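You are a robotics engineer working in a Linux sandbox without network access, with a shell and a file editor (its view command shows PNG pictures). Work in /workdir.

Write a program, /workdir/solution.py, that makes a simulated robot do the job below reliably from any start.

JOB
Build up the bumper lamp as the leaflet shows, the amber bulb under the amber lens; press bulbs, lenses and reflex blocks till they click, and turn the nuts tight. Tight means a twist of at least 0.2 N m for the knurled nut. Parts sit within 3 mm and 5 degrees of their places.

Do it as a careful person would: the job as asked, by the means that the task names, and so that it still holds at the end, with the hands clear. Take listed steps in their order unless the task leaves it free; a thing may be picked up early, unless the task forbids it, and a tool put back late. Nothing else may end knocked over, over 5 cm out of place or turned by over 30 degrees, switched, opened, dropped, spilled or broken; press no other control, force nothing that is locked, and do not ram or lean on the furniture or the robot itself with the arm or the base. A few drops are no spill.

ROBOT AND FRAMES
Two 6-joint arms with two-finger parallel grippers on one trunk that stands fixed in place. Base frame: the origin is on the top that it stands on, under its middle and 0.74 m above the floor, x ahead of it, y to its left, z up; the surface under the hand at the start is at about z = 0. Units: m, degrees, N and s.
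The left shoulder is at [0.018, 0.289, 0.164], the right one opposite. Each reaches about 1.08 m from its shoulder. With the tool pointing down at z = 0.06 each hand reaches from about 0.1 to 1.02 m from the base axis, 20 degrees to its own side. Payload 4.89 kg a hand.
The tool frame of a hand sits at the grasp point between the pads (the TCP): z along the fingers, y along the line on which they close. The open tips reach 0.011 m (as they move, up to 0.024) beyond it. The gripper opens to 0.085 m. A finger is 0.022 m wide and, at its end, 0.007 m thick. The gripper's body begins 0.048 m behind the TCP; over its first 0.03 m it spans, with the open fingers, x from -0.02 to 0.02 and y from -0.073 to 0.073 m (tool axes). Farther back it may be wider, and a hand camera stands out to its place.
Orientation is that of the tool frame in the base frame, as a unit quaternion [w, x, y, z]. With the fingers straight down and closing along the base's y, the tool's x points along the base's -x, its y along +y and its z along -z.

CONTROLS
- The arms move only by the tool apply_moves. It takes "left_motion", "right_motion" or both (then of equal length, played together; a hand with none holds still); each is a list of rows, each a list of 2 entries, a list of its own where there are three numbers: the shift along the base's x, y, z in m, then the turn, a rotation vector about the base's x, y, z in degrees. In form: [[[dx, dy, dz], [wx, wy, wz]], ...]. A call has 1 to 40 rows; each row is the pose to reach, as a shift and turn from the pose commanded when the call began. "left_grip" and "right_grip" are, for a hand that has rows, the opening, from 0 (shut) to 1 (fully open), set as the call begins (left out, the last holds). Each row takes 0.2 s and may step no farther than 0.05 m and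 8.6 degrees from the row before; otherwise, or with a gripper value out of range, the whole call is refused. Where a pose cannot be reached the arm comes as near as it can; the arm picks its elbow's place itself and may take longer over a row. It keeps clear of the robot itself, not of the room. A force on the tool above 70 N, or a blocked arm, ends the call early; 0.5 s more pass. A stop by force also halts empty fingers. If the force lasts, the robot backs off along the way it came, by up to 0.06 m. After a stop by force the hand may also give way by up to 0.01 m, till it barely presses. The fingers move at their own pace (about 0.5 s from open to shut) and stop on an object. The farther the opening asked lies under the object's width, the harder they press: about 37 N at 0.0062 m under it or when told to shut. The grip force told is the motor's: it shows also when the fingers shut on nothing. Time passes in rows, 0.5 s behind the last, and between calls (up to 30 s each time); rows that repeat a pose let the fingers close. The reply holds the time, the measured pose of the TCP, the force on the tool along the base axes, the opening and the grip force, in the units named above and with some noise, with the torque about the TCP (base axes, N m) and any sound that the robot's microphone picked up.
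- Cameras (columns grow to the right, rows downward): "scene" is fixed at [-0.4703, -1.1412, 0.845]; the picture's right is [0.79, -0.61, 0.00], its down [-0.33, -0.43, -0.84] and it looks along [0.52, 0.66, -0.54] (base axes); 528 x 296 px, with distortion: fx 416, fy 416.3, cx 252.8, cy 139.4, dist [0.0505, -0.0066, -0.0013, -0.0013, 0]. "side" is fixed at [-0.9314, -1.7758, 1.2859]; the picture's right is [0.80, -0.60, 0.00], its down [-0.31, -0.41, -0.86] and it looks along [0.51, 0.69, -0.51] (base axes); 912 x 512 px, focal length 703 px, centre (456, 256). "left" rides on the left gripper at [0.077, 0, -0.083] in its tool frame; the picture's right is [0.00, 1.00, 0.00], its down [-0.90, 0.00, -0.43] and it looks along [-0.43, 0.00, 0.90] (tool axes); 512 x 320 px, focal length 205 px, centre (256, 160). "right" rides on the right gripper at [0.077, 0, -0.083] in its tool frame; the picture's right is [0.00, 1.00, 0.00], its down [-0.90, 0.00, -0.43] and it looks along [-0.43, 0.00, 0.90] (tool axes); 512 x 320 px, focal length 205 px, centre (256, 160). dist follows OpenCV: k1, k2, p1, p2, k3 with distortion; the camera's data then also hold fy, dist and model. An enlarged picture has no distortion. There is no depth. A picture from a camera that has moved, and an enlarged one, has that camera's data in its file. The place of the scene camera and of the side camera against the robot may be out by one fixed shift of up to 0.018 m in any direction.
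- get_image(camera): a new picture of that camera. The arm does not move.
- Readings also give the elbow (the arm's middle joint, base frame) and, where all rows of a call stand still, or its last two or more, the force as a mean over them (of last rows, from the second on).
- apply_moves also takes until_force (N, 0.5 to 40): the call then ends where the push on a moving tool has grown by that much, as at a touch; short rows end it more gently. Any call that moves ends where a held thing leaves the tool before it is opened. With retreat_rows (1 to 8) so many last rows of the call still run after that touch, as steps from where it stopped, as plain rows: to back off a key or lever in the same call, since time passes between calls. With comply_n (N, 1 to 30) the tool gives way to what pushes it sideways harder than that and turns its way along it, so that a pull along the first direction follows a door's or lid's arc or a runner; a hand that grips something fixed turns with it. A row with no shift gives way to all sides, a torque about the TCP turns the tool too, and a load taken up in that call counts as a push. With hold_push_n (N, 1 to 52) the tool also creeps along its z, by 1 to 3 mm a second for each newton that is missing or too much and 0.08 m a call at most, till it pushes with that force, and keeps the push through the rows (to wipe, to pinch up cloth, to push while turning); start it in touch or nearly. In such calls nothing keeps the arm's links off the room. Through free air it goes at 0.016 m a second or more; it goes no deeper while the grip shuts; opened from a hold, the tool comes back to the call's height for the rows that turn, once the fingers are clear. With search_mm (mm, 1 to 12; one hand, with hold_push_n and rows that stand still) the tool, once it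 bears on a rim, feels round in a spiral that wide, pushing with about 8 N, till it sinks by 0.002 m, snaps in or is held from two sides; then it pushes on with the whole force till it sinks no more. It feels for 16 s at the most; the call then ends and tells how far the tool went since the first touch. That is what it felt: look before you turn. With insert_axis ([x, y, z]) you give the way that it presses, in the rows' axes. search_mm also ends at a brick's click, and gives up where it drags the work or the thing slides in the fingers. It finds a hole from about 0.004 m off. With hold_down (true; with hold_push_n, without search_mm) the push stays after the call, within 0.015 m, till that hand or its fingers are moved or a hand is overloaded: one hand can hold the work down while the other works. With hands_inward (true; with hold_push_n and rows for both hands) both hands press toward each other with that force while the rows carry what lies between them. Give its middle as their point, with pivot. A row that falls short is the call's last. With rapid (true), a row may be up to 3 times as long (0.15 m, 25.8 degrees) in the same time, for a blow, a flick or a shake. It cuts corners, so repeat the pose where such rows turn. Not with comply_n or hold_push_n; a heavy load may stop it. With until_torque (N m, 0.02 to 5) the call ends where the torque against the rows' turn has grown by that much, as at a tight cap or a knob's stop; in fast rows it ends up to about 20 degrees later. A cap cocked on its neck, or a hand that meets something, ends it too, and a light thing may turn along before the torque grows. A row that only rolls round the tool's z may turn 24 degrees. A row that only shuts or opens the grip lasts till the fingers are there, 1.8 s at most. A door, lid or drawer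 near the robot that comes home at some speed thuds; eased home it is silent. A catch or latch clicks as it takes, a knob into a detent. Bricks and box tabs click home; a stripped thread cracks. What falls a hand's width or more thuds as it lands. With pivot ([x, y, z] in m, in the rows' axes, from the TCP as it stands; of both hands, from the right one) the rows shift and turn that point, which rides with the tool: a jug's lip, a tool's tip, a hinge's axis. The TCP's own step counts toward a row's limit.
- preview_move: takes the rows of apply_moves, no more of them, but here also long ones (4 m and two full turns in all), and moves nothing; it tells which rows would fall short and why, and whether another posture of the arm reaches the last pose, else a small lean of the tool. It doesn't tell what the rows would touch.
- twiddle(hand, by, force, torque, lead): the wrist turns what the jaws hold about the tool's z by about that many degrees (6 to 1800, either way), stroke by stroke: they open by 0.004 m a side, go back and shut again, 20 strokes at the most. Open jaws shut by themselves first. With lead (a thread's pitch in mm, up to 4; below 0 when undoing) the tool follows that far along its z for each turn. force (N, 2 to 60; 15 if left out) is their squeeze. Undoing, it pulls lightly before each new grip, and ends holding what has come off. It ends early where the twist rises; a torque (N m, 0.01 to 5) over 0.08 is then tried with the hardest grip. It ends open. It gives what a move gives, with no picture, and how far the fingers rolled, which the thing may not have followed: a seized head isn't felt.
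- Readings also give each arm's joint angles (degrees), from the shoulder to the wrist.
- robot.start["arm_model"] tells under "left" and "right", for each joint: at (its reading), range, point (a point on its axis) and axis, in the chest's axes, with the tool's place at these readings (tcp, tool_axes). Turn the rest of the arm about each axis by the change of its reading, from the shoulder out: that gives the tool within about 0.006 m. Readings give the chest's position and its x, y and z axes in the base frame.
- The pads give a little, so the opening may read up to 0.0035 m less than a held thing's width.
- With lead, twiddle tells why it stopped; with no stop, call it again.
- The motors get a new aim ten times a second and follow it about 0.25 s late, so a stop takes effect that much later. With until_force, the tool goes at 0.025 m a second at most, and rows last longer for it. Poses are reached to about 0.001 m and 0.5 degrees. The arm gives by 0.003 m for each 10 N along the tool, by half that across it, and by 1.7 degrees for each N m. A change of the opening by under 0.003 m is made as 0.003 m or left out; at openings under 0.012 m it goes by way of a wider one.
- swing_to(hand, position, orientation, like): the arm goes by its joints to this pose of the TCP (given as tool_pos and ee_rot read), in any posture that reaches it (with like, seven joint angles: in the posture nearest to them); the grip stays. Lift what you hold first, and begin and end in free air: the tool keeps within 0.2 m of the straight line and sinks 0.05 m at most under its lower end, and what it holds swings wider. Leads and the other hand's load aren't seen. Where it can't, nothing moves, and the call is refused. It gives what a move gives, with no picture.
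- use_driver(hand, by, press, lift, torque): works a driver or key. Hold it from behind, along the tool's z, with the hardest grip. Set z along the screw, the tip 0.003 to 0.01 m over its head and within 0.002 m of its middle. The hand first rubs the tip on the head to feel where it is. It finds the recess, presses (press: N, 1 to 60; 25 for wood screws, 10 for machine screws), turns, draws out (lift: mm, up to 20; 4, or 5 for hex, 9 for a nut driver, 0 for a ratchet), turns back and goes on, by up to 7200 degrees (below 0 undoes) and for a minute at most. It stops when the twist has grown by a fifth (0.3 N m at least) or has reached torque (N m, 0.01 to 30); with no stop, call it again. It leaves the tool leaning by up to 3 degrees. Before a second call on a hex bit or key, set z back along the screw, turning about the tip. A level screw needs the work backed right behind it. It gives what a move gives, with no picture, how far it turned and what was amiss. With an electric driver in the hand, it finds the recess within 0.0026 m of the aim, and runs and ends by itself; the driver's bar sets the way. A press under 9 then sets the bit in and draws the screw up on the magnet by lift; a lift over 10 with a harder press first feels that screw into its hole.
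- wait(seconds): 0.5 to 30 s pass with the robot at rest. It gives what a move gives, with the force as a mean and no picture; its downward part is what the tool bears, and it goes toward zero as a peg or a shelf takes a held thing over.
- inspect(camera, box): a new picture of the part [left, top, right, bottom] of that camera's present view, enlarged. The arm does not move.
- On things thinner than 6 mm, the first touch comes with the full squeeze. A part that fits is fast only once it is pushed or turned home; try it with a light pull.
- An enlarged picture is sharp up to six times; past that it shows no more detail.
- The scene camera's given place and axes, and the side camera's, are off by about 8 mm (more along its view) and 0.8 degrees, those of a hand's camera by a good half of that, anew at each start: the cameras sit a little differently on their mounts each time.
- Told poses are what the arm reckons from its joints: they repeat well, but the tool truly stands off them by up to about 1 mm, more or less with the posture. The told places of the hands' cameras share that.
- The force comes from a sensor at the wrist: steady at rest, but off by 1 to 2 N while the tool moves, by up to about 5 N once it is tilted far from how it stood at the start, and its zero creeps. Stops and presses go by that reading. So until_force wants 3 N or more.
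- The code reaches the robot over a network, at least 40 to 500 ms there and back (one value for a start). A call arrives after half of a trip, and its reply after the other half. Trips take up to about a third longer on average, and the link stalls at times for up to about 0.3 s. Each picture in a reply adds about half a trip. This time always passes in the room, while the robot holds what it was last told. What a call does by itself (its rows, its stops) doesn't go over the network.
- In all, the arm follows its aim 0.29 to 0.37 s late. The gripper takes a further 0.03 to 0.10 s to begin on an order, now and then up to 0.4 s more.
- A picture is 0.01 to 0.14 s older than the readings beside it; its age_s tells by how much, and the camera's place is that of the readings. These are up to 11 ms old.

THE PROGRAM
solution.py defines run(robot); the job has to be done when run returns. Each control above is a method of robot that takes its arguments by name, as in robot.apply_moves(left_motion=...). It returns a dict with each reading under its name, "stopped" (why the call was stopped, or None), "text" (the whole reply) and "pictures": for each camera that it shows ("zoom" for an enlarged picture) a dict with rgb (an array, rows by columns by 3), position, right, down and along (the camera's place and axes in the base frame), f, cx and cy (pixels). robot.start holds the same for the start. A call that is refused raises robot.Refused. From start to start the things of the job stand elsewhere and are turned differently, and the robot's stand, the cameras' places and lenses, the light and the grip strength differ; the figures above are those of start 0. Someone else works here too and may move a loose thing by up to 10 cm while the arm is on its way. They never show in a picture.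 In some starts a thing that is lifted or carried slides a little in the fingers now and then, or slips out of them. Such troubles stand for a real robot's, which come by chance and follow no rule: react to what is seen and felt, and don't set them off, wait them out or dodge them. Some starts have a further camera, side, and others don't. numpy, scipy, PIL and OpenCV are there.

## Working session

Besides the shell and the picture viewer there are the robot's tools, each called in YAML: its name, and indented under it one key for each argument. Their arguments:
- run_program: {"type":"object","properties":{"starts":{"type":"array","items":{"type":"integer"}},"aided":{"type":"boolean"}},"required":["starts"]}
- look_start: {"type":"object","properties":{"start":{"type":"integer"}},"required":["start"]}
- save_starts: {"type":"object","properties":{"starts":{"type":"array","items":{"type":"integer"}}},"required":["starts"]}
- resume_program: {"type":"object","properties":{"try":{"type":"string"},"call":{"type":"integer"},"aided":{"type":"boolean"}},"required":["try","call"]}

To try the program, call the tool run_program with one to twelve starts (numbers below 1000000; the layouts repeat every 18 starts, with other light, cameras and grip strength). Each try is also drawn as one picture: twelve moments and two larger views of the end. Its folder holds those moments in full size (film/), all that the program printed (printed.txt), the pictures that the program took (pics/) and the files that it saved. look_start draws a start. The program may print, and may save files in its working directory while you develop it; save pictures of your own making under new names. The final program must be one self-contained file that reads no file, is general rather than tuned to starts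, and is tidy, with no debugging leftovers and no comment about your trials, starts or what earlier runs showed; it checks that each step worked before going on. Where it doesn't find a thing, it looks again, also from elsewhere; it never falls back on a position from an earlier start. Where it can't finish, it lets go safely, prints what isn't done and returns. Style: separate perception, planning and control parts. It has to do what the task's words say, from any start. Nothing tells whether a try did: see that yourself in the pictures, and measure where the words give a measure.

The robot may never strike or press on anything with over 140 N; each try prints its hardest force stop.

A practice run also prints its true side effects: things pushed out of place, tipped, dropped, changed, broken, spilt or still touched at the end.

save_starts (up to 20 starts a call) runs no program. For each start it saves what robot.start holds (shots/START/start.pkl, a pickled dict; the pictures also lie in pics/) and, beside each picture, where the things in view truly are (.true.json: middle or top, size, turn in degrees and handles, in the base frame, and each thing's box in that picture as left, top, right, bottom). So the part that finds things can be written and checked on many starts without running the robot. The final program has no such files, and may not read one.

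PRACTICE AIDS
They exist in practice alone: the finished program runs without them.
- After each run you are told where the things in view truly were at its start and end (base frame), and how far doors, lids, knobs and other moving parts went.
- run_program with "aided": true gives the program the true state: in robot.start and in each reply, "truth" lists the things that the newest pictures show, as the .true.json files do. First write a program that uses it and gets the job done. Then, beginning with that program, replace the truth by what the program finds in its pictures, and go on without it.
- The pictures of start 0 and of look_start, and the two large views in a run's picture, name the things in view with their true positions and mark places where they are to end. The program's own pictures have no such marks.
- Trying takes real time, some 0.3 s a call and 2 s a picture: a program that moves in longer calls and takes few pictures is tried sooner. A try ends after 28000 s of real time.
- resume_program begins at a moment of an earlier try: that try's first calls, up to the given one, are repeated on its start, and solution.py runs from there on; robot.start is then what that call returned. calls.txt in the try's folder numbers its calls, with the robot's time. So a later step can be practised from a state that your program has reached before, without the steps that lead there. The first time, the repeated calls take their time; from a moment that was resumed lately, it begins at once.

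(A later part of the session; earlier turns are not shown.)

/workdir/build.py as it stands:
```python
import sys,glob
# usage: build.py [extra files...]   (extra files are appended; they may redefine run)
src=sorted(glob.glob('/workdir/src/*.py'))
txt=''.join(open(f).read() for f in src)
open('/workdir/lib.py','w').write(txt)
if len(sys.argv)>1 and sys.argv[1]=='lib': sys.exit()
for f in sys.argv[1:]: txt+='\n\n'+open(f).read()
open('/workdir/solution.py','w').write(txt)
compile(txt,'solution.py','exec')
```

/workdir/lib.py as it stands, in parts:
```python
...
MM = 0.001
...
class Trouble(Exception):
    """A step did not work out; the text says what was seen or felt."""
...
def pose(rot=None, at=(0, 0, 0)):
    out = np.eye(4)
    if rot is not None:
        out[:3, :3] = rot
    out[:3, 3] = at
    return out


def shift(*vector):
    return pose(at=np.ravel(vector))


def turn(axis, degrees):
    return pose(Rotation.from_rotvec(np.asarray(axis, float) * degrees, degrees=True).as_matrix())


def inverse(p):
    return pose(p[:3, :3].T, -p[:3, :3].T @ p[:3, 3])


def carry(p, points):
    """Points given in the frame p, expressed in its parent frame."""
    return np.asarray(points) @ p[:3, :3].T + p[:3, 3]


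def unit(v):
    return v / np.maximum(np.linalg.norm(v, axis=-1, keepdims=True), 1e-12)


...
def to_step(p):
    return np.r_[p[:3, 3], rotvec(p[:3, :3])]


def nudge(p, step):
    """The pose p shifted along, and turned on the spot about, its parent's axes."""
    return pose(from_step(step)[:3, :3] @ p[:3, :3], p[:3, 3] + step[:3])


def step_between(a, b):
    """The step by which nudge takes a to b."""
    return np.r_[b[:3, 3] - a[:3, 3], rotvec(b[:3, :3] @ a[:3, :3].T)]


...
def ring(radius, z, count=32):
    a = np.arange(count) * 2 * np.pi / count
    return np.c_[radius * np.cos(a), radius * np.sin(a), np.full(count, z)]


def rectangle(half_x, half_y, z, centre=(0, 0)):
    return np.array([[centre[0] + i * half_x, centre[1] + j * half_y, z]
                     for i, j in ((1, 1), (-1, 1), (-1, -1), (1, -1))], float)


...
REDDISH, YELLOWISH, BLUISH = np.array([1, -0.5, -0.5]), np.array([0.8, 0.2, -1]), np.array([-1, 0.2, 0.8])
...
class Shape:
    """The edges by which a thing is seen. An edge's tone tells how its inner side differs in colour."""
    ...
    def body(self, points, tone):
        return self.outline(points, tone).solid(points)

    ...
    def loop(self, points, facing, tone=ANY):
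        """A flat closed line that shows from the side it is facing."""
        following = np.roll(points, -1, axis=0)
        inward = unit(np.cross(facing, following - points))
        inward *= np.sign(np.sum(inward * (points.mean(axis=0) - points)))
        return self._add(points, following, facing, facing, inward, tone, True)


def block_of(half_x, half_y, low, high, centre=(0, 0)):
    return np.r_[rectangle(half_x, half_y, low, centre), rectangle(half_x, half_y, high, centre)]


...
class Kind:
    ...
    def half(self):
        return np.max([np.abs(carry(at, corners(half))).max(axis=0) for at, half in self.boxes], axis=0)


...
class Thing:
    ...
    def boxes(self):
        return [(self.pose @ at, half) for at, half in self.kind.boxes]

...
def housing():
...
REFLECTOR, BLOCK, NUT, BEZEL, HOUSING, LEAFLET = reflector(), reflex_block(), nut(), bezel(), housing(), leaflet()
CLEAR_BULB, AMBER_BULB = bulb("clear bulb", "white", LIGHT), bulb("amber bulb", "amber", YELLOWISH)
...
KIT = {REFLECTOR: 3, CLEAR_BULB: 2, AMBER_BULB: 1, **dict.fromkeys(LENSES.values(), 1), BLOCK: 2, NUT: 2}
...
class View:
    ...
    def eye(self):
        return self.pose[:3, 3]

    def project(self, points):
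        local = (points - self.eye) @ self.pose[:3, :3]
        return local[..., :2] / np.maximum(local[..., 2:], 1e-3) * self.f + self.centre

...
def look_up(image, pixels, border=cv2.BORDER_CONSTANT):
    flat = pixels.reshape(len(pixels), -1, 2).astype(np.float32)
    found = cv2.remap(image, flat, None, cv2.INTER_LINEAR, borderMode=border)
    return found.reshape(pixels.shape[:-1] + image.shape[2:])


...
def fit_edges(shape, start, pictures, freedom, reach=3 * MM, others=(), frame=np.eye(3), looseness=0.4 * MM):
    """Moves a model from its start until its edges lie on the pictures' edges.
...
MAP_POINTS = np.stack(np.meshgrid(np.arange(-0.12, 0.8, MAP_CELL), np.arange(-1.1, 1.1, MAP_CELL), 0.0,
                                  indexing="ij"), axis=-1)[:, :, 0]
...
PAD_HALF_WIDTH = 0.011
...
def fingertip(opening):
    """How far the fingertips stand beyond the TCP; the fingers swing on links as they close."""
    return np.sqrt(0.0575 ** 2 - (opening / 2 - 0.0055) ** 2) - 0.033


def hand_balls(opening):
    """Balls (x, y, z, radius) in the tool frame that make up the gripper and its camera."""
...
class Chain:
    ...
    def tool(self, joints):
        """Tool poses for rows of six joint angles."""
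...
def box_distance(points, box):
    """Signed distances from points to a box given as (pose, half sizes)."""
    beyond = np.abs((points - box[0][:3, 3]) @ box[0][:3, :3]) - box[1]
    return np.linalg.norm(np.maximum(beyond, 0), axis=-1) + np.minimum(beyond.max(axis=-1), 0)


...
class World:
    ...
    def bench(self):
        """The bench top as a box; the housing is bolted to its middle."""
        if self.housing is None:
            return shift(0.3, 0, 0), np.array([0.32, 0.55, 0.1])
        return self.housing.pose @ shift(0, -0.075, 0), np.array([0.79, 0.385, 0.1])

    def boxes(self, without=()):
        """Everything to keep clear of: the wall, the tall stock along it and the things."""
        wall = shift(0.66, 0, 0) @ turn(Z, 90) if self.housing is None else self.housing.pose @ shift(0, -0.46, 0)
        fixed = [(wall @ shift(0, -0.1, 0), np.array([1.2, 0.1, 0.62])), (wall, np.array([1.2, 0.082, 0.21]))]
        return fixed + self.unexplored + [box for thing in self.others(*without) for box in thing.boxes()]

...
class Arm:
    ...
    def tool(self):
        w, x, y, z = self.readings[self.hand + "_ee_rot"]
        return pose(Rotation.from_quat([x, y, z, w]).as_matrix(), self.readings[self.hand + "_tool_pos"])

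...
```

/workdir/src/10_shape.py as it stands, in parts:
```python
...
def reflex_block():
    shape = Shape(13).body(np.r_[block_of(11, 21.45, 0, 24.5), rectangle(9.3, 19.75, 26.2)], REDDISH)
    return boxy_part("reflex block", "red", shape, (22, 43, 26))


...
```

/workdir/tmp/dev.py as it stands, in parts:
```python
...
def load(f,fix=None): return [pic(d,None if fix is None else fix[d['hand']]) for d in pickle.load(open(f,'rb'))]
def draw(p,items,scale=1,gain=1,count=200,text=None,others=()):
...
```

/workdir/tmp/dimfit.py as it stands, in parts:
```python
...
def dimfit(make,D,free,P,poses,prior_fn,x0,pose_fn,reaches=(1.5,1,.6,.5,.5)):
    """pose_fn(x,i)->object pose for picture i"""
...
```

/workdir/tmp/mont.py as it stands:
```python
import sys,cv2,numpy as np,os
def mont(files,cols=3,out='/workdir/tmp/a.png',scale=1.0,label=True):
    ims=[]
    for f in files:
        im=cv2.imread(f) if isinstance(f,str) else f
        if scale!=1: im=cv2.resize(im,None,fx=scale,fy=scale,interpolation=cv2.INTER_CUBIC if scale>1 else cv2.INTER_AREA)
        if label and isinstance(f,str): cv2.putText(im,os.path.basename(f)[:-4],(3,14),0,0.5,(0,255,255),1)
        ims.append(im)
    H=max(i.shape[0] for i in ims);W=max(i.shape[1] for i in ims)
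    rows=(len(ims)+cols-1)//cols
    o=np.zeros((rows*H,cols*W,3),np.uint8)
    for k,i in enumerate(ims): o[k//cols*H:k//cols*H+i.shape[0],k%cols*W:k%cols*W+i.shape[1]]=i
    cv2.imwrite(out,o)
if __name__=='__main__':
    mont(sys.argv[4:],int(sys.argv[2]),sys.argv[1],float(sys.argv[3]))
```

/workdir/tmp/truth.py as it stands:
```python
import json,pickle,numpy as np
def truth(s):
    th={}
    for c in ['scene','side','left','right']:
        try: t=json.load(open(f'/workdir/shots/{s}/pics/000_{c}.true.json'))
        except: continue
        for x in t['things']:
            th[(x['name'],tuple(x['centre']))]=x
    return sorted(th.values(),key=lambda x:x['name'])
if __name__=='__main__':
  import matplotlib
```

```bash
cd /workdir/tmp && cat > ends2.py <<'E'
from dev import *
P=load('/workdir/runs/012_start7/kept.pkl')
K={k.name:k for k in KIT}
out=[]
for p in P:
    if p.name!='end': continue
    k=K[p.extra['kind']]; at=p.extra['at']; e=p.extra['e']
    # flatten
    R=at[:3,:3]; up=np.argmax(abs(R[2])); 
    ax=np.cross(R[:,up]*np.sign(R[2,up]),Z); a=np.degrees(np.arcsin(np.linalg.norm(ax)))
    at=nudge(at,np.r_[0,0,k.half[up]-at[2,3],unit(ax)*a])
    f=fit_edges(k.shape,at,[p],[0.004,0.004,0.0005,0.3,0.3,8],3*MM)
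    g=fit_edges(k.shape,f.pose,[p],[0.002,0.002,0.002,8,8,5],3*MM)
    print(k.name,e,round(f.score,2),to_step(f.pose)*U,round(g.score,2),step_between(f.pose,g.pose)*U)
    h=k.half
    xs=np.arange(-h[0],h[0],0.00015); ys=np.arange(-h[1],h[1],0.00015)
    G=np.stack(np.broadcast_arrays(xs[None,:],ys[:,None],e*h[2]),-1)
    im=look_up(p.rgb,p.project(carry(f.pose,G)))
    out.append(np.ascontiguousarray(im[:,:,::-1]))
    g=look_up(p.smooth,p.project(carry(f.pose,G))).mean(2)
    if k is BLOCK: g=g.T
    n,m=g.shape
    g=np.log(g[int(.2*n):int(.8*n),int(.15*m):int(.85*m)]+5)
    prof=g.mean(0); prof-=ndimage.gaussian_filter1d(prof,15)
    per=np.arange(1.5,7,0.02); x=np.arange(len(prof))*.15
    amp=abs(np.exp(2j*np.pi*x[None]/per[:,None])@(prof*np.hanning(len(x))))/len(x)*4
    pk=[i for i in np.argsort(-amp) if 0<i<len(per)-1 and amp[i]>amp[i-1] and amp[i]>amp[i+1]][:3]
    print('   ',[(round(per[i],2),round(float(amp[i]),4)) for i in pk])
mont(out,4,'/workdir/tmp/a.png')
E
python3 ends2.py
```

```text
red lens -1 0.89 [ 372.83 -311.89   21.67   65.71   74.62   74.58] 0.81 [ 0.    0.01  0.05 -0.07  0.57  0.02]
    [(np.float64(6.18), 0.0026), (np.float64(2.08), 0.0023), (np.float64(3.74), 0.0022)]
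red lens 1 0.95 [ 371.37 -312.01   20.68   65.64   74.67   74.62] 0.95 [-0.17 -0.11 -0.26  0.09  0.36 -0.09]
    [(np.float64(3.9), 0.1195), (np.float64(1.96), 0.0846), (np.float64(4.96), 0.0226)]
reflex block 1 0.7 [ 262.12 -316.8    13.06   -0.05   -0.02   72.12] 0.97 [ 0.21  0.49 -0.34 -7.02  1.86  0.31]
    [(np.float64(3.0), 0.1264), (np.float64(2.42), 0.0035), (np.float64(4.56), 0.0034)]
amber lens -1 0.96 [ 230.38 -498.49   21.09   89.69    7.14    7.18] 0.96 [-0.05 -0.19 -0.23 -0.6  -0.14  0.11]
    [(np.float64(6.26), 0.0034), (np.float64(3.44), 0.002), (np.float64(4.18), 0.0015)]
amber lens 1 0.97 [ 230.67 -496.74   21.04   89.84    7.08    6.99] 0.97 [-0.05  0.07 -0.13  0.34  0.02 -0.05]
    [(np.float64(3.9), 0.0609), (np.float64(1.96), 0.0171), (np.float64(6.18), 0.0069)]
reflex block 1 0.7 [ 316.15 -584.75   13.34    0.01    0.02    9.87] 0.97 [ 0.63  0.08 -0.24 -1.42  7.33  0.12]
    [(np.float64(3.0), 0.0794), (np.float64(3.96), 0.0026), (np.float64(2.44), 0.0026)]
white lens -1 0.76 [  20.85 -267.39   21.5    89.79    6.32    6.49] 0.84 [ 0.06 -0.2  -0.23 -0.63 -0.07 -0.01]
    [(np.float64(4.3), 0.001), (np.float64(3.46), 0.0005), (np.float64(5.84), 0.0005)]
```

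View /workdir/tmp/a.png

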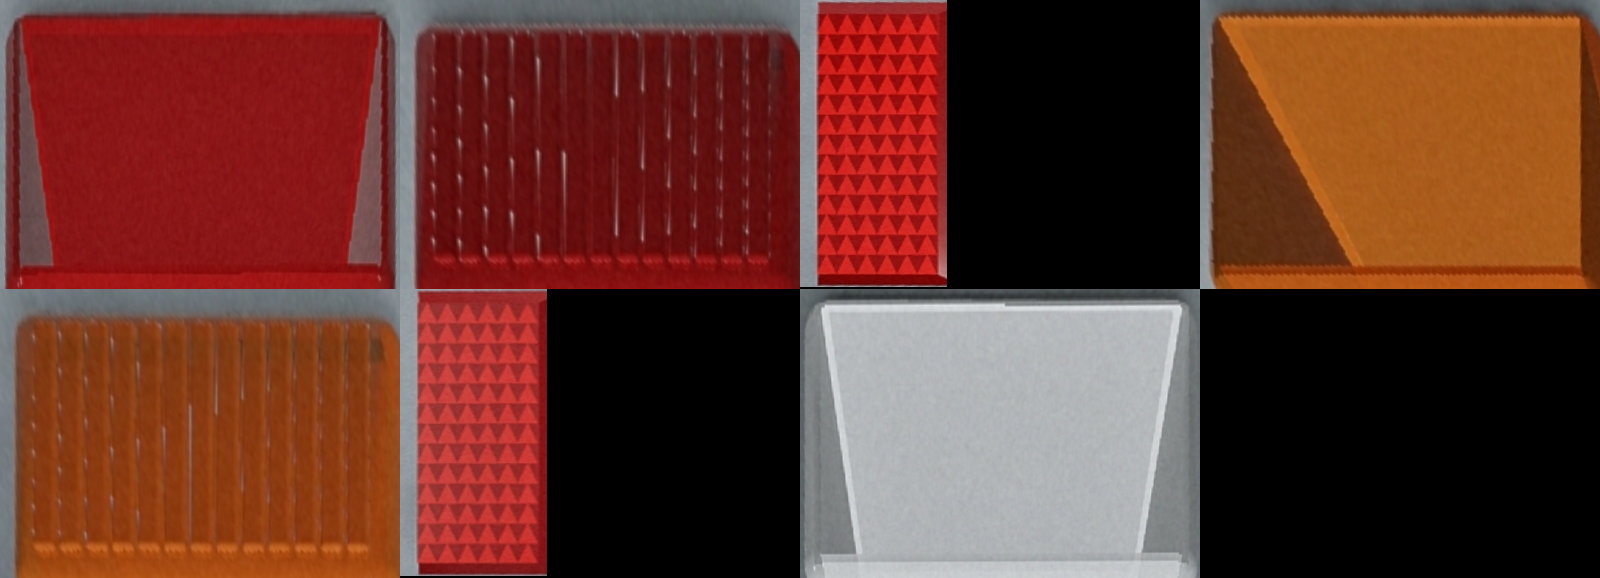

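```bash
cd /workdir/tmp && cat > ends3.py <<'E'
from dev import *
P=load('/workdir/runs/012_start7/kept.pkl')
K={k.name:k for k in KIT}
out=[]
for p in P:
    if p.name!='end' or p.extra['kind']!='reflex block': continue
    k=BLOCK; at=p.extra['at']
    at=shift(at[0,3],at[1,3],.013)@turn(Z,to_step(at)[5])
    f=fit_edges(k.shape,at,[p],[0.004,0.004,0.0001,0.03,0.03,8],3*MM)
    out.append(draw(p,[(k.shape,f.pose)],scale=3,gain=1.3)[150:830,350:1250])
mont(out,2,'/workdir/tmp/a.png')
E
python3 ends3.py; cat dimfit.py | head -60
```

```text
from dev import *
def observe(s,at,p,reach,count=300):
    pts,n,t=edge_points(s,at,p,count); m=p.shows(pts); pts,n,t=pts[m],n[m],t[m]
    if len(pts)==0: return np.zeros((0,2)),np.zeros((0,2)),np.zeros(0),np.zeros((0,3))
    u=p.project(pts); o,c=edge_offsets(p,u,n,t,max(2,reach*np.median(p.scale(pts))))
    return u+o[:,None]*n,n,c,pts
def segs(s,at,p):
    a,b,n1,n2,_,_=s.edges.transpose(1,0,2); eye=carry(inverse(at),p.eye)
    f1,f2=[np.sum((eye-a)*n,1)>0 for n in(n1,n2)]; m=(f1!=f2)|(s.creases&f1)
    return p.project(carry(at,a[m])),p.project(carry(at,b[m]))
def dist(u0,q,n,A,B):
    d=B-A; L=np.linalg.norm(d,axis=1)+1e-9; d=d/L[:,None]
    off=u0[:,None]-A; t=np.clip(np.sum(off*d,2),0,L); D=np.linalg.norm(off-t[...,None]*d,axis=2)+20*np.abs(n@d.T)
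    k=np.argmin(D,1); nn=d[k]@[[0,1],[-1,0]]; nn*=np.sign(np.sum(nn*n,1))[:,None]
    return np.sum((q-A[k])*nn,1)
def dimfit(make,D,free,P,poses,prior_fn,x0,pose_fn,reaches=(1.5,1,.6,.5,.5)):
    """pose_fn(x,i)->object pose for picture i"""
    x=np.r_[[D[k] for k in free],x0].astype(float); nf=len(free); d0=x[:nf].copy()
    for reach in reaches:
        s=make({**D,**dict(zip(free,x[:nf]))})
        obs=[observe(s,pose_fn(x[nf:],i),p,reach*MM) for i,p in enumerate(P)]
        u0=[p.project(o[3]) for p,o in zip(P,obs)]
        def res(x):
            s=make({**D,**dict(zip(free,x[:nf]))}); r=[]
            for i,(p,(q,n,c,_)) in enumerate(zip(P,obs)):
                if len(q): r.append(dist(u0[i],q,n,*segs(s,pose_fn(x[nf:],i),p))*np.sqrt(c))
            return np.concatenate(r+[prior_fn(x[nf:]),(x[:nf]-d0)/3])
        r0=res(x); J=np.array([(res(x+1e-2*e)-r0)/1e-2 for e in np.eye(len(x))]).T
        npri=len(prior_fn(x[nf:]))+nf; dx=np.zeros(len(x))
        for w in (3,1.5,1,.7,.5,.5):
            r=r0+J@dx; W=1/(1+(r/(w*max(reach,.5)*2))**2)**2; W[-npri:]=1
            dx=-np.linalg.solve(J.T@(J*W[:,None]),J.T@(W*r0))
        x=x+dx
        print(reach,'median %.2f'%np.median(np.abs(r[:-npri])),{k:round(float(v),2) for k,v in zip(free,x)})
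    return {**D,**dict(zip(free,x[:nf]))},x[nf:]
```

View /workdir/tmp/a.png

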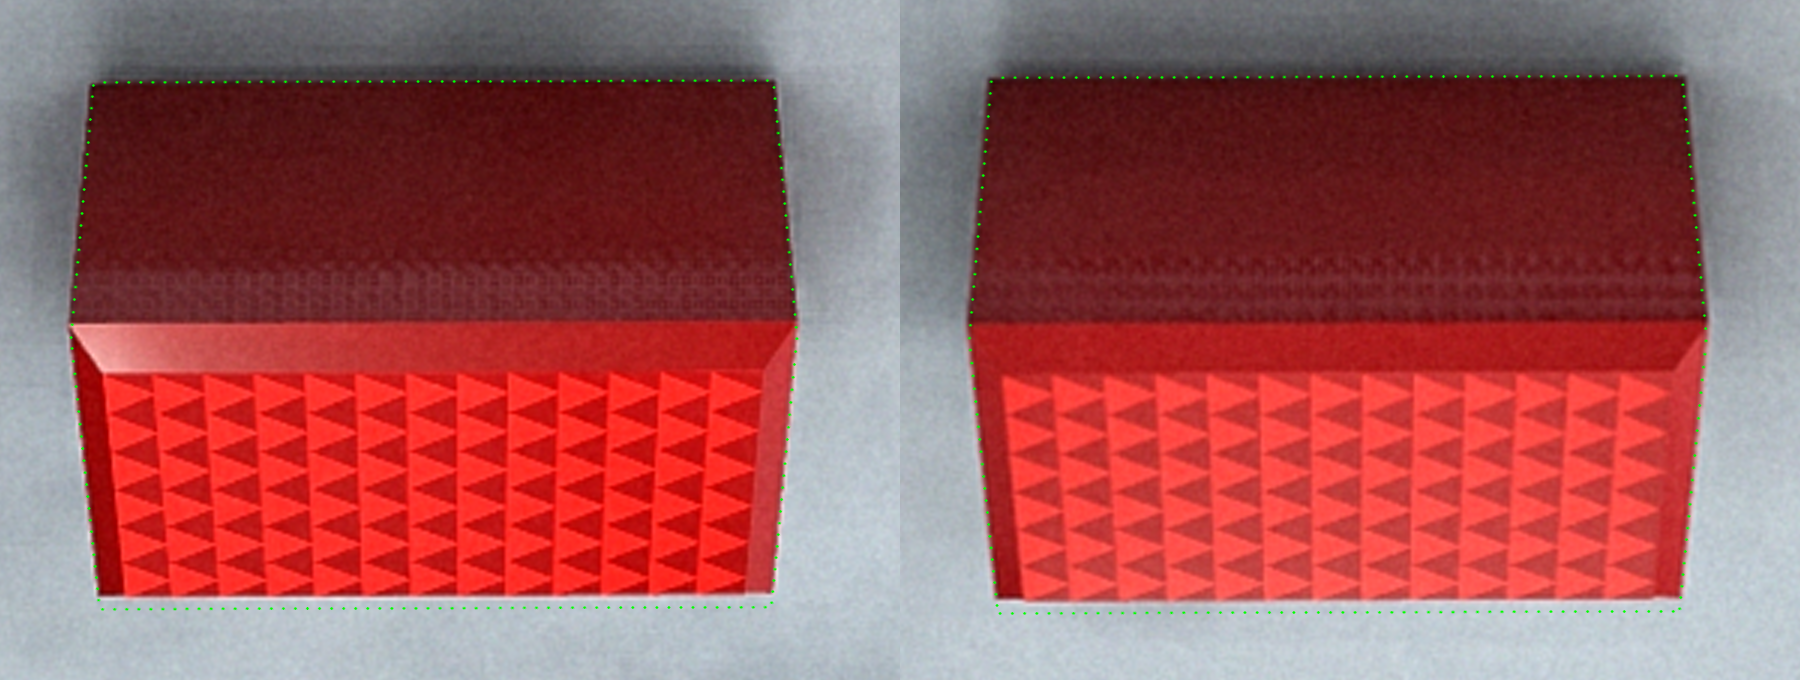

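```bash
cd /workdir/tmp && cat > ends4.py <<'E'
from dimfit import *
P=load('/workdir/runs/012_start7/kept.pkl')
th=pickle.load(open('/workdir/runs/012_start7/things.pkl','rb'))
bl=[t[1] for t in th if t[0]=='reflex block']
pics=[];starts=[]
for p in P:
    for b in bl:
        c=p.extra.get('spot',p.extra.get('at',np.eye(4))[:3,3] if 'at' in p.extra else None)
        if c is not None and np.linalg.norm(c-b[:3,3])<0.02:
            at=shift(b[0,3],b[1,3],.013)@turn(Z,to_step(b)[5])
            pics.append(p);starts.append(fit_edges(BLOCK.shape,at,[p],[0.004,0.004,0.0001,0.03,0.03,8],3*MM).pose)
print(len(pics))
def make(D):
    s=Shape(13).body(np.r_[block_of(D['x'],D['y'],0,D['h']-D['b']),rectangle(D['x']-D['c'],D['y']-D['c'],D['h'])],REDDISH)
    return s.loop(rectangle(D['x'],D['y'],D['h']-D['b']),Z)
def make2(D):
    return Shape(13).body(np.r_[block_of(D['x'],D['y'],0,D['h']-D['b']),rectangle(D['x']-D['c'],D['y']-D['c'],D['h'])],REDDISH)
D=dict(x=11,y=21.45,h=26,b=2.1,c=2.1)
pf=lambda x,i: nudge(starts[i],np.r_[x[3*i]*MM,x[3*i+1]*MM,0,0,0,x[3*i+2]])
for m in(make,make2):
  D2,x=dimfit(m,D,list(D),pics,None,lambda x:x/3,np.zeros(3*len(pics)),pf)
E
python3 ends4.py
```

```text
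4
1.5 median 0.21 {'x': 11.05, 'y': 21.59, 'h': 25.64, 'b': 2.45, 'c': 2.1}
1 median 0.15 {'x': 10.98, 'y': 21.6, 'h': 25.65, 'b': 2.52, 'c': 2.2}
0.6 median 0.15 {'x': 10.98, 'y': 21.6, 'h': 25.61, 'b': 2.49, 'c': 2.16}
0.5 median 0.14 {'x': 10.98, 'y': 21.6, 'h': 25.61, 'b': 2.49, 'c': 2.16}
0.5 median 0.14 {'x': 10.98, 'y': 21.6, 'h': 25.61, 'b': 2.49, 'c': 2.17}
1.5 median 0.16 {'x': 10.99, 'y': 21.59, 'h': 25.71, 'b': 2.39, 'c': 2.1}
1 median 0.13 {'x': 11.01, 'y': 21.63, 'h': 25.16, 'b': 2.38, 'c': 1.8}
0.6 median 0.11 {'x': 11.02, 'y': 21.64, 'h': 24.95, 'b': 2.3, 'c': 1.61}
0.5 median 0.11 {'x': 11.03, 'y': 21.64, 'h': 25.02, 'b': 2.42, 'c': 1.69}
0.5 median 0.11 {'x': 11.03, 'y': 21.64, 'h': 25.08, 'b': 2.49, 'c': 1.76}
```

```bash
cd /workdir && python3 - <<'E'
import re
p='src/10_shape.py'; s=open(p).read()
s=s.replace("block_of(11, 21.45, 0, 24.5), rectangle(9.3, 19.75, 26.2)], REDDISH)","block_of(11, 21.6, 0, 23.15), rectangle(8.85, 19.45, 25.65)], REDDISH)").replace('shape, (22, 43, 26))','shape, (22, 43.2, 26))')
open(p,'w').write(s)
E
python3 build.py lib; cd tmp; python3 - <<'E'
from truth import truth
for s in (7,16):
    for x in truth(s): print(x)
    print()
for s in range(18): print(s,len(truth(s)),end='; ')
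E
ls ../runs/011_start8; python3 -c "
import pickle
t=pickle.load(open('/workdir/runs/011_start8/truth.pkl','rb')); print(type(t),len(t)); print(t[:3] if isinstance(t,list) else list(t.items())[:3])"
```

```text
{'name': 'amber bulb', 'centre': [0.328, 0.114, 0.01], 'size': [0.02, 0.02, 0.042], 'yaw': 34.0, 'tilt': 90, 'foot_top_z': [-0.003, 0.022]}
{'name': 'amber lamp lens', 'centre': [0.231, -0.498, 0.022], 'size': [0.06, 0.043, 0.054], 'yaw': 9.0, 'tilt': 90, 'foot_top_z': [0.0, 0.043]}
{'name': 'chrome reflector', 'centre': [0.32, 0.318, 0.01], 'size': [0.052, 0.035, 0.02], 'yaw': -122.0, 'tilt': 0, 'foot_top_z': [0.0, 0.02]}
{'name': 'chrome reflector', 'centre': [0.042, 0.234, 0.01], 'size': [0.052, 0.035, 0.02], 'yaw': -33.0, 'tilt': 0, 'foot_top_z': [0.0, 0.02]}
{'name': 'chrome reflector', 'centre': [0.139, 0.239, 0.01], 'size': [0.052, 0.035, 0.02], 'yaw': 89.0, 'tilt': 0, 'foot_top_z': [0.0, 0.02]}
{'name': 'clear bulb', 'centre': [0.242, 0.208, 0.01], 'size': [0.02, 0.02, 0.042], 'yaw': -111.0, 'tilt': 90, 'foot_top_z': [-0.003, 0.022]}
{'name': 'clear bulb', 'centre': [0.383, 0.23, 0.012], 'size': [0.02, 0.02, 0.042], 'yaw': 139.0, 'tilt': 100, 'foot_top_z': [-0.004, 0.028]}
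{'name': 'knurled nut', 'centre': [0.444, -0.491, 0.008], 'size': [0.026, 0.025, 0.015], 'yaw': -43.0, 'tilt': 0, 'foot_top_z': [0.0, 0.015], 'box': [134, 63, 157, 83]}
{'name': 'knurled nut', 'centre': [0.264, -0.39, 0.008], 'size': [0.026, 0.025, 0.015], 'yaw': -52.0, 'tilt': 0, 'foot_top_z': [0.0, 0.015]}
{'name': 'lamp bezel', 'centre': [0.417, -0.09, 0.015], 'size': [0.336, 0.058, 0.012], 'yaw': 92.0, 'tilt': 11, 'foot_top_z': [0.0, 0.029], 'box': [302, 24, 512, 80]}
{'name': 'leaflet', 'centre': [0.575, -0.047, 0.133], 'size': [0.42, 0.193, 0.265], 'yaw': -93.0, 'tilt': 0, 'foot_top_z': [0.0, 0.265], 'box': [289, 90, 512, 320]}
{'name': 'parts box', 'centre': [0.645, -0.57, 0.05], 'size': [0.22, 0.12, 0.1], 'yaw': -86.0, 'tilt': 0, 'foot_top_z': [0.0, 0.1], 'box': [2, 153, 192, 252]}
{'name': 'red lamp lens', 'centre': [0.372, -0.313, 0.022], 'size': [0.06, 0.043, 0.054], 'yaw': 97.0, 'tilt': 90, 'foot_top_z': [0.0, 0.043], 'box': [241, 0, 293, 41]}
{'name': 'red reflex block', 'centre': [0.263, -0.317, 0.013], 'size': [0.022, 0.043, 0.026], 'yaw': -108.0, 'tilt': 0, 'foot_top_z': [0.0, 0.026]}
{'name': 'red reflex block', 'centre': [0.317, -0.585, 0.013], 'size': [0.022, 0.043, 0.026], 'yaw': -170.0, 'tilt': 0, 'foot_top_z': [0.0, 0.026]}
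{'name': 'white lamp lens', 'centre': [0.021, -0.267, 0.022], 'size': [0.06, 0.043, 0.054], 'yaw': 8.0, 'tilt': 90, 'foot_top_z': [0.0, 0.043]}

{'name': 'amber bulb', 'centre': [0.138, 0.204, 0.01], 'size': [0.02, 0.02, 0.042], 'yaw': -27.0, 'tilt': 90, 'foot_top_z': [-0.003, 0.022]}
{'name': 'amber lamp lens', 'centre': [0.353, -0.453, 0.022], 'size': [0.06, 0.043, 0.054], 'yaw': 2.0, 'tilt': 90, 'foot_top_z': [0.0, 0.043]}
{'name': 'chrome reflector', 'centre': [0.258, 0.351, 0.01], 'size': [0.052, 0.035, 0.02], 'yaw': 95.0, 'tilt': 0, 'foot_top_z': [0.0, 0.02]}
{'name': 'chrome reflector', 'centre': [0.408, 0.391, 0.01], 'size': [0.052, 0.035, 0.02], 'yaw': -137.0, 'tilt': 0, 'foot_top_z': [0.0, 0.02], 'box': [485, 0, 512, 37]}
{'name': 'chrome reflector', 'centre': [0.069, 0.253, 0.01], 'size': [0.052, 0.035, 0.02], 'yaw': -90.0, 'tilt': 0, 'foot_top_z': [0.0, 0.02]}
{'name': 'clear bulb', 'centre': [0.146, 0.058, 0.01], 'size': [0.02, 0.02, 0.042], 'yaw': 107.0, 'tilt': 90, 'foot_top_z': [-0.003, 0.022]}
{'name': 'clear bulb', 'centre': [0.326, 0.296, 0.012], 'size': [0.02, 0.02, 0.042], 'yaw': -34.0, 'tilt': 101, 'foot_top_z': [-0.004, 0.028]}
{'name': 'knurled nut', 'centre': [0.14, -0.02, 0.008], 'size': [0.026, 0.025, 0.015], 'yaw': 32.0, 'tilt': 0, 'foot_top_z': [0.0, 0.015]}
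{'name': 'knurled nut', 'centre': [0.322, -0.2, 0.008], 'size': [0.026, 0.025, 0.015], 'yaw': 33.0, 'tilt': 0, 'foot_top_z': [0.0, 0.015]}
{'name': 'lamp bezel', 'centre': [0.357, 0.015, 0.018], 'size': [0.336, 0.058, 0.012], 'yaw': 75.0, 'tilt': 0, 'foot_top_z': [0.012, 0.024], 'box': [293, 0, 390, 27]}
{'name': 'leaflet', 'centre': [0.591, 0.011, 0.133], 'size': [0.42, 0.193, 0.265], 'yaw': -82.0, 'tilt': 0, 'foot_top_z': [0.0, 0.265], 'box': [121, 54, 511, 247]}
{'name': 'red lamp lens', 'centre': [0.374, -0.286, 0.022], 'size': [0.06, 0.043, 0.054], 'yaw': 172.0, 'tilt': 90, 'foot_top_z': [0.0, 0.043], 'box': [76, 0, 125, 14]}
{'name': 'red reflex block', 'centre': [0.097, -0.202, 0.013], 'size': [0.022, 0.043, 0.026], 'yaw': 69.0, 'tilt': 0, 'foot_top_z': [0.0, 0.026]}
{'name': 'red reflex block', 'centre': [0.174, -0.221, 0.013], 'size': [0.022, 0.043, 0.026], 'yaw': -60.0, 'tilt': 0, 'foot_top_z': [0.0, 0.026]}
{'name': 'spray can', 'centre': [0.665, 0.61, 0.1], 'size': [0.065, 0.065, 0.2], 'yaw': -96.0, 'tilt': 0, 'foot_top_z': [0.0, 0.2]}
{'name': 'white lamp lens', 'centre': [0.01, -0.168, 0.022], 'size': [0.06, 0.043, 0.054], 'yaw': -30.0, 'tilt': 90, 'foot_top_z': [0.0, 0.043]}

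0 16; 1 16; 2 16; 3 16; 4 16; 5 16; 6 16; 7 16; 8 16; 9 16; 10 16; 11 16; 12 16; 13 16; 14 16; 15 16; 16 16; 17 16; calls.txt
film
film.png
pics
printed.txt
solution.py
survey.pkl
truth.pkl
<class 'list'> 19
[{'name': 'chrome reflector', 'centre': [0.081, 0.181, 0.01], 'size': [0.052, 0.035, 0.02], 'yaw': -131.0, 'tilt': 0, 'foot_top_z': [0.0, 0.02]}, {'name': 'chrome reflector', 'centre': [0.436, 0.284, 0.01], 'size': [0.052, 0.035, 0.02], 'yaw': -176.0, 'tilt': 0, 'foot_top_z': [0.0, 0.02]}, {'name': 'chrome reflector', 'centre': [0.326, 0.155, 0.01], 'size': [0.052, 0.035, 0.02], 'yaw': 70.0, 'tilt': 0, 'foot_top_z': [0.0, 0.02]}]
```

```bash
cd /workdir && cat > src/55_grasp.py <<'E'


# ======================================================================================
# Planning: grasps, and setting a part down on the way to take it anew
# ======================================================================================

FINGER_PLAY, HOVER = 0.006, 0.05
SLANTS = [quarter + slant for quarter in (0, 90, 180, 270) for slant in (0, 20, 35, 40, 45, 50, 55, 70)]


@dataclass(eq=False)
class Grasp:
    """The tool's pose in the part's frame, the width between the pads, and how poor the hold is."""
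    tool: np.ndarray
    width: float
    cost: float = 0.0

    @property
    def from_top(self):
        return self.tool[2, 2] < -0.99


@dataclass
class Leg:
    """One carry: an arm takes the part by a grasp to a place, which is its seat or a spot on the bench."""
    arm: "Arm"
    grasp: Grasp
    place: np.ndarray
    final: bool
    cost: float


def both_ways(tips, approach, closing, width, cost=0.0):
    """The two grasps that bring the fingertips' middle to a point."""
    return [Grasp(pose(np.c_[np.cross(y, approach), y, approach], tips - fingertip(width) * approach), width, cost)
            for y in (closing, -closing)]


def bulb_grasps(thing):
    """By the glass, with the pads upright as the bulb lies and the fingers leaning towards its dome."""
    up = thing.pose[2, :3] * [1, 1, 0]
    up = unit(up) if np.linalg.norm(up) > 0.3 else X
    grasps = []
    for slant in (-20, 0, 20, 35, 40, 45, 50, 55, 60, 70, 90):
        sin, cos = np.sin(np.radians(slant)), np.cos(np.radians(slant))
        tips = 0.005 * Z + np.clip(PAD_HALF_WIDTH * abs(sin) - 0.0082, -0.006, 0.001) * up
        grasps += both_ways(tips, -sin * Z - cos * up, np.cross(Z, up), 0.02)
    return grasps


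def nut_grasps(thing):
    up = thing.pose[2, :3] * [1, 1, 0]
    grasps = []
    for across in [unit(up)] if np.linalg.norm(up) > 0.5 else ring(1, 0, 12):
        for slant in (0, 20, 40, 45, 50, 90):
            sin, cos = np.sin(np.radians(slant)), np.cos(np.radians(slant))
            tips = (PAD_HALF_WIDTH * sin - 0.004) * cos * Z
            grasps += both_ways(tips, sin * -across - cos * Z, np.cross(Z, across), 0.0255, slant / 40)
    return grasps


def grasps_for(thing):
    kind = thing.kind
    if kind in (CLEAR_BULB, AMBER_BULB):
        return bulb_grasps(thing)
    if kind is NUT:
        return nut_grasps(thing)
    if kind is BEZEL:
        return [grasp for x in (0, -0.03, 0.03) for grasp in both_ways(np.array([x, 0, -0.003]), -Z, Y, 0.058, abs(x) * 30)]
    grasps = []
    for closing, width in zip(np.eye(3), 2 * kind.half):
        for slant in SLANTS:
            approach = turn(closing, slant)[:3, :3] @ np.roll(closing, 1)
            grasps += both_ways(np.zeros(3), approach, closing, width, 0.3 * bool(slant % 90))
    if kind is REFLECTOR:
        grasps += both_ways(-0.0015 * Z, -Z, Y, 0.035, -0.3)
    if kind is BLOCK:
        grasps += [grasp for x in (-0.005, 0.005) for grasp in both_ways(x * X + 0.001 * Z, -Z, Y, 0.0432)]
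    return grasps


def load_balls(kind, grasp):
    """Balls in the tool frame that make up a held part."""
    radius, points = 0.003, []
    for at, half in kind.boxes:
        ticks = [np.linspace(radius - h, h - radius, int(2 * h / 0.02) + 2) for h in half]
        points.append(carry(inverse(grasp.tool) @ at, list(itertools.product(*ticks))))
    return np.pad(np.concatenate(points), ((0, 0), (0, 1)), constant_values=radius)


def laid_flat(thing):
    """The thing's pose with its lean taken out, as if it lay alone on the bench at the origin."""
    up = thing.pose[2, :3]
    if thing.kind in (CLEAR_BULB, AMBER_BULB) or (thing.kind is NUT and abs(up[2]) < 0.7):
        down, height = unit(up * [1, 1, 0] + 1e-6 * X), thing.kind.half[0]
    else:
        down = np.eye(3)[np.argmax(np.abs(up))] * np.sign(up)
        height = np.abs(down) @ thing.kind.half
    level = Rotation.align_vectors([Z], [thing.pose[:3, :3] @ down])[0].as_matrix()
    return pose(level @ thing.pose[:3, :3], height * Z)


class Planner:
    """Finds the cheapest chain of carries that brings a part to its seat."""

    def __init__(self, rig):
        self.rig, self.world = rig, rig.world

    def costs(self, thing, places, grasps, taking):
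        """How awkward each (arm, place, grasp) is; infinite where it cannot be done."""
        tools = np.array(places)[:, None] @ np.array([grasp.tool for grasp in grasps])
        widths = np.array([grasp.width for grasp in grasps])
        lean = np.degrees(np.arccos(np.clip(-tools[..., 2, 2], -1, 1)))
        usable = (lean < 62) & (np.abs(tools[..., 2, 1]) < 0.3)
        plain = (lean / 45) ** 2 + [grasp.cost for grasp in grasps] + taking * 3 * np.clip(-tools[..., 2, 0], 0, 1)
        costs = np.full((2,) + lean.shape, np.inf)
        for arm, table in zip(self.rig.arms, costs):
            space = self.rig.space(arm, [thing])
            for width in np.unique(widths):
                balls = hand_balls(width + 2 * FINGER_PLAY)
                balls[balls[:, 3] > 0.005, 3] += 0.003
                chosen = usable & (widths == width)
                table[chosen] = plain[chosen]
                for height in (0.003, HOVER):
                    chosen &= np.isfinite(table)
                    things, robot = space.room(shift(height * Z) @ tools[chosen], balls)
                    with np.errstate(divide="ignore"):
                        table[chosen] += np.where((things > 0.001) & (robot > 0.002),
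                                                  (0.005 / things) ** 2 + (0.006 / robot) ** 2, np.inf)
            table += 1.5 * np.linalg.norm(tools[..., :2, 3] - arm.chain.base[:2], axis=-1) ** 2
        return costs

    def spots(self, thing, count=3):
        """Roomy places on the bench, between the part and the housing."""
        grid = MAP_POINTS[::5, ::5].reshape(-1, 3) + 0.005 * Z
        grid = grid[box_distance(grid, self.world.bench()) < -0.06]
        room = np.min([box_distance(grid, box) for box in self.world.boxes([thing])], axis=0)
        room -= np.hypot(*thing.kind.half[:2])
        feet = np.min([np.linalg.norm(grid[:, :2] - arm.chain.base[:2], axis=1) for arm in self.rig.arms], axis=0)
        feet = np.minimum(feet, np.linalg.norm(grid[:, :2], axis=1) + 0.1)
        way = np.linalg.norm(grid - thing.at, axis=1) + np.linalg.norm(grid - self.world.housing.at, axis=1)
        merit = 8 * np.minimum(room, 0.07) + 3 * np.minimum(feet, 0.3) - way
        merit[room < 0.015] = -np.inf
        spots = []
        while len(spots) < count and np.isfinite(merit.max()):
            spots.append(grid[np.argmax(merit)] * [1, 1, 0])
            merit[np.linalg.norm(grid - spots[-1], axis=1) < 0.13] = -np.inf
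        return spots

    def stops(self, thing, count):
        """Poses in which the part can be left on the bench."""
        kind, rests = thing.kind, [laid_flat(thing)]
        if kind not in (CLEAR_BULB, AMBER_BULB) and rests[0][2, 2] < 0.9:
            rests.append(shift(kind.half[2] * Z))
            if rests[0][2, 2] < -0.9:
                rests += [rest @ turn(Z, flip) for rest in kind.rests[1:3] for flip in (0, 180)]
        return [shift(spot) @ turn(Z, yaw) @ rest
                for spot in self.spots(thing, count) for rest in rests for yaw in range(0, 360, 30)]

    def next_leg(self, thing, seats, held=None):
        """The first carry towards one of the seats, given as (pose, cost). A held part is given as (arm, grasp)."""
        grasps = grasps_for(thing) + ([held[1]] if held else [])
        places, extra = map(list, zip(*seats))
        putting = self.costs(thing, places, grasps, False) + np.array(extra)[:, None]
        if thing.kind not in (CLEAR_BULB, AMBER_BULB):
            putting[..., [not grasp.from_top for grasp in grasps]] = np.inf
        if held:
            first = np.full((2, len(grasps)), np.inf)
            first[self.rig.arms.index(held[0]), -1] = 0
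        else:
            first = self.costs(thing, [thing.pose], grasps, True)[:, 0]
        totals = first[:, None] + putting
        for count in (2, 5):
            if totals.min() < (DEAR_CARRY if count == 2 else np.inf):
                break
            stops = self.stops(thing, count)
            if not stops:
                break
            taking = self.costs(thing, stops, grasps, True)
            leaving = taking - 3 * np.clip(-(np.array(stops)[:, None] @ [g.tool for g in grasps])[..., 2, 0], 0, 1)
            leaving += np.linalg.norm(np.array(stops)[:, :3, 3] - thing.at, axis=1)[:, None] + EXTRA_CARRY
            onward = putting
            for _ in range(3):
                rest = (taking + onward.min(axis=1, keepdims=True)).min(axis=(0, 2))
                onward = np.concatenate([putting, leaving + rest[:, None]], axis=1)
            places, totals = places[:len(seats)] + stops, first[:, None] + onward
        arm, place, grasp = np.unravel_index(np.argmin(totals), totals.shape)
        if np.isinf(totals.min()):
            raise Trouble(f"no way was found to bring the {thing.kind.name} to its seat")
        return Leg(self.rig.arms[arm], grasps[grasp], places[place], place < len(seats), totals.min())


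EXTRA_CARRY, DEAR_CARRY = 8.0, 14.0
E
python3 build.py lib; python3 - <<'E'
import pickle,glob
for f in sorted(glob.glob('/workdir/runs/01[01]*/truth.pkl')):
    t=pickle.load(open(f,'rb')); print(f,len(t),sorted(set(x['name'] for x in t)-{'chrome reflector','clear bulb','amber bulb','knurled nut','red reflex block','red lamp lens','amber lamp lens','white lamp lens','lamp bezel','leaflet'}))
for x in t:
    if x['name'] not in {'chrome reflector','clear bulb','amber bulb','knurled nut','red reflex block'}: print(x)
E
cat tmp/big.py | head -40
```

```text
/workdir/runs/010_start2/truth.pkl 19 ['bezel rest', 'bulb stand', 'parts box', 'spray can']
/workdir/runs/011_start10/truth.pkl 19 ['bezel rest', 'bulb stand', 'parts box', 'spray can']
/workdir/runs/011_start11/truth.pkl 19 ['bezel rest', 'bulb stand', 'parts box', 'spray can']
/workdir/runs/011_start15/truth.pkl 19 ['bezel rest', 'bulb stand', 'parts box', 'spray can']
/workdir/runs/011_start16/truth.pkl 19 ['bezel rest', 'bulb stand', 'parts box', 'spray can']
/workdir/runs/011_start31/truth.pkl 19 ['bezel rest', 'bulb stand', 'parts box', 'spray can']
/workdir/runs/011_start4/truth.pkl 19 ['bezel rest', 'bulb stand', 'parts box', 'spray can']
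/workdir/runs/011_start50/truth.pkl 19 ['bezel rest', 'bulb stand', 'parts box', 'spray can']
/workdir/runs/011_start6/truth.pkl 19 ['bezel rest', 'bulb stand', 'parts box', 'spray can']
/workdir/runs/011_start7/truth.pkl 19 ['bezel rest', 'bulb stand', 'parts box', 'spray can']
/workdir/runs/011_start8/truth.pkl 19 ['bezel rest', 'bulb stand', 'parts box', 'spray can']
/workdir/runs/011_start9/truth.pkl 19 ['bezel rest', 'bulb stand', 'parts box', 'spray can']
{'name': 'lamp bezel', 'centre': [0.354, -0.248, 0.018], 'size': [0.336, 0.058, 0.012], 'yaw': -89.0, 'tilt': 0, 'foot_top_z': [0.012, 0.024]}
{'name': 'amber lamp lens', 'centre': [0.075, -0.629, 0.022], 'size': [0.06, 0.043, 0.054], 'yaw': 104.0, 'tilt': 90, 'foot_top_z': [0.0, 0.043]}
{'name': 'red lamp lens', 'centre': [0.502, -0.701, 0.022], 'size': [0.06, 0.043, 0.054], 'yaw': -31.0, 'tilt': 90, 'foot_top_z': [0.0, 0.043]}
{'name': 'white lamp lens', 'centre': [0.277, -0.534, 0.022], 'size': [0.06, 0.043, 0.054], 'yaw': -30.0, 'tilt': 90, 'foot_top_z': [0.0, 0.043]}
{'name': 'bulb stand', 'centre': [0.315, 0.07, 0.008], 'size': [0.149, 0.048, 0.016], 'yaw': -90.0, 'tilt': 0, 'foot_top_z': [0.0, 0.016]}
{'name': 'spray can', 'centre': [0.665, 0.31, 0.1], 'size': [0.065, 0.065, 0.2], 'yaw': -96.0, 'tilt': 0, 'foot_top_z': [0.0, 0.2]}
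{'name': 'bezel rest', 'centre': [0.354, -0.248, 0.006], 'size': [0.214, 0.075, 0.012], 'yaw': -89.0, 'tilt': 0, 'foot_top_z': [0.0, 0.012]}
{'name': 'leaflet', 'centre': [0.593, -0.244, 0.133], 'size': [0.42, 0.193, 0.265], 'yaw': -92.0, 'tilt': 0, 'foot_top_z': [0.0, 0.265]}
{'name': 'parts box', 'centre': [0.645, -0.77, 0.05], 'size': [0.22, 0.12, 0.1], 'yaw': -86.0, 'tilt': 0, 'foot_top_z': [0.0, 0.1]}
from dev import *
ims=[]
def err(f,T,name):
    t=[x for x in T if x['name']==name]
    if f is None: return 'none'
    s='%.2f/%.1f'%(f.score,f.seen)
    if not t: return s+' '+str((f.pose[:2,3]*1e3).round(0))
    t=t[0]; yaw=np.degrees(np.arctan2(f.pose[1,0],f.pose[0,0]))
    return s+' d%.0f y%.0f'%(np.linalg.norm(f.pose[:2,3]-t['centre'][:2])*1e3,(yaw-t['yaw']+90)%180-90)
for f in sorted(glob.glob('/workdir/runs/01[01]_start*/survey.pkl')):
    P=load(f); T=pickle.load(open(f.replace('survey','truth'),'rb')); t0=time.time()
    S=Survey(P,(shift(0.3,0,0),np.array([.32,.55,.1]))); known=[]; out=[]
    h=S.find(HOUSING,[]); known.append(Thing(HOUSING,h.pose)); out.append('H %.2f %s'%(h.score,(to_step(h.pose)*U)[[0,1,5]].round(0)))
    S=Survey(P,(h.pose@shift(0,-.075,0),np.array([.79,.385,.1])))
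    for k,name,fr in [(LEAFLET,'leaflet',[.01,.01,.001,.3,.3,5]),(BEZEL,'lamp bezel',[.004,.004,.004,2,6,5])]+[(k,k.name,ON_BENCH) for k in PROPS]:
        ft=S.find(k,known,fr); out.append(name[:6]+' '+err(ft,T,name))
        if ft: known.append(Thing(k,ft.pose))
    sp=S.spots(known); parts=[t for t in T if max(t['size'])<.07]
    miss=[t['name'] for t in parts if min(np.linalg.norm(s[:2]-t['centre'][:2]) for s in sp)>.025]
    print(f.split('/')[3][4:],' | '.join(out),'spots',len(sp),miss,'%.1fs'%(time.time()-t0))
    v=S.colour_map('odd',.012,known,.005); im=cv2.cvtColor((v*255).astype(np.uint8),cv2.COLOR_GRAY2BGR)
    for s in sp: cv2.circle(im,(int((s[1]+1.1)/.004),int((s[0]+.12)/.004)),7,(0,0,255))
    ims.append(im[::-1,::-1].copy())
mont(ims,3,scale=1.15)
```

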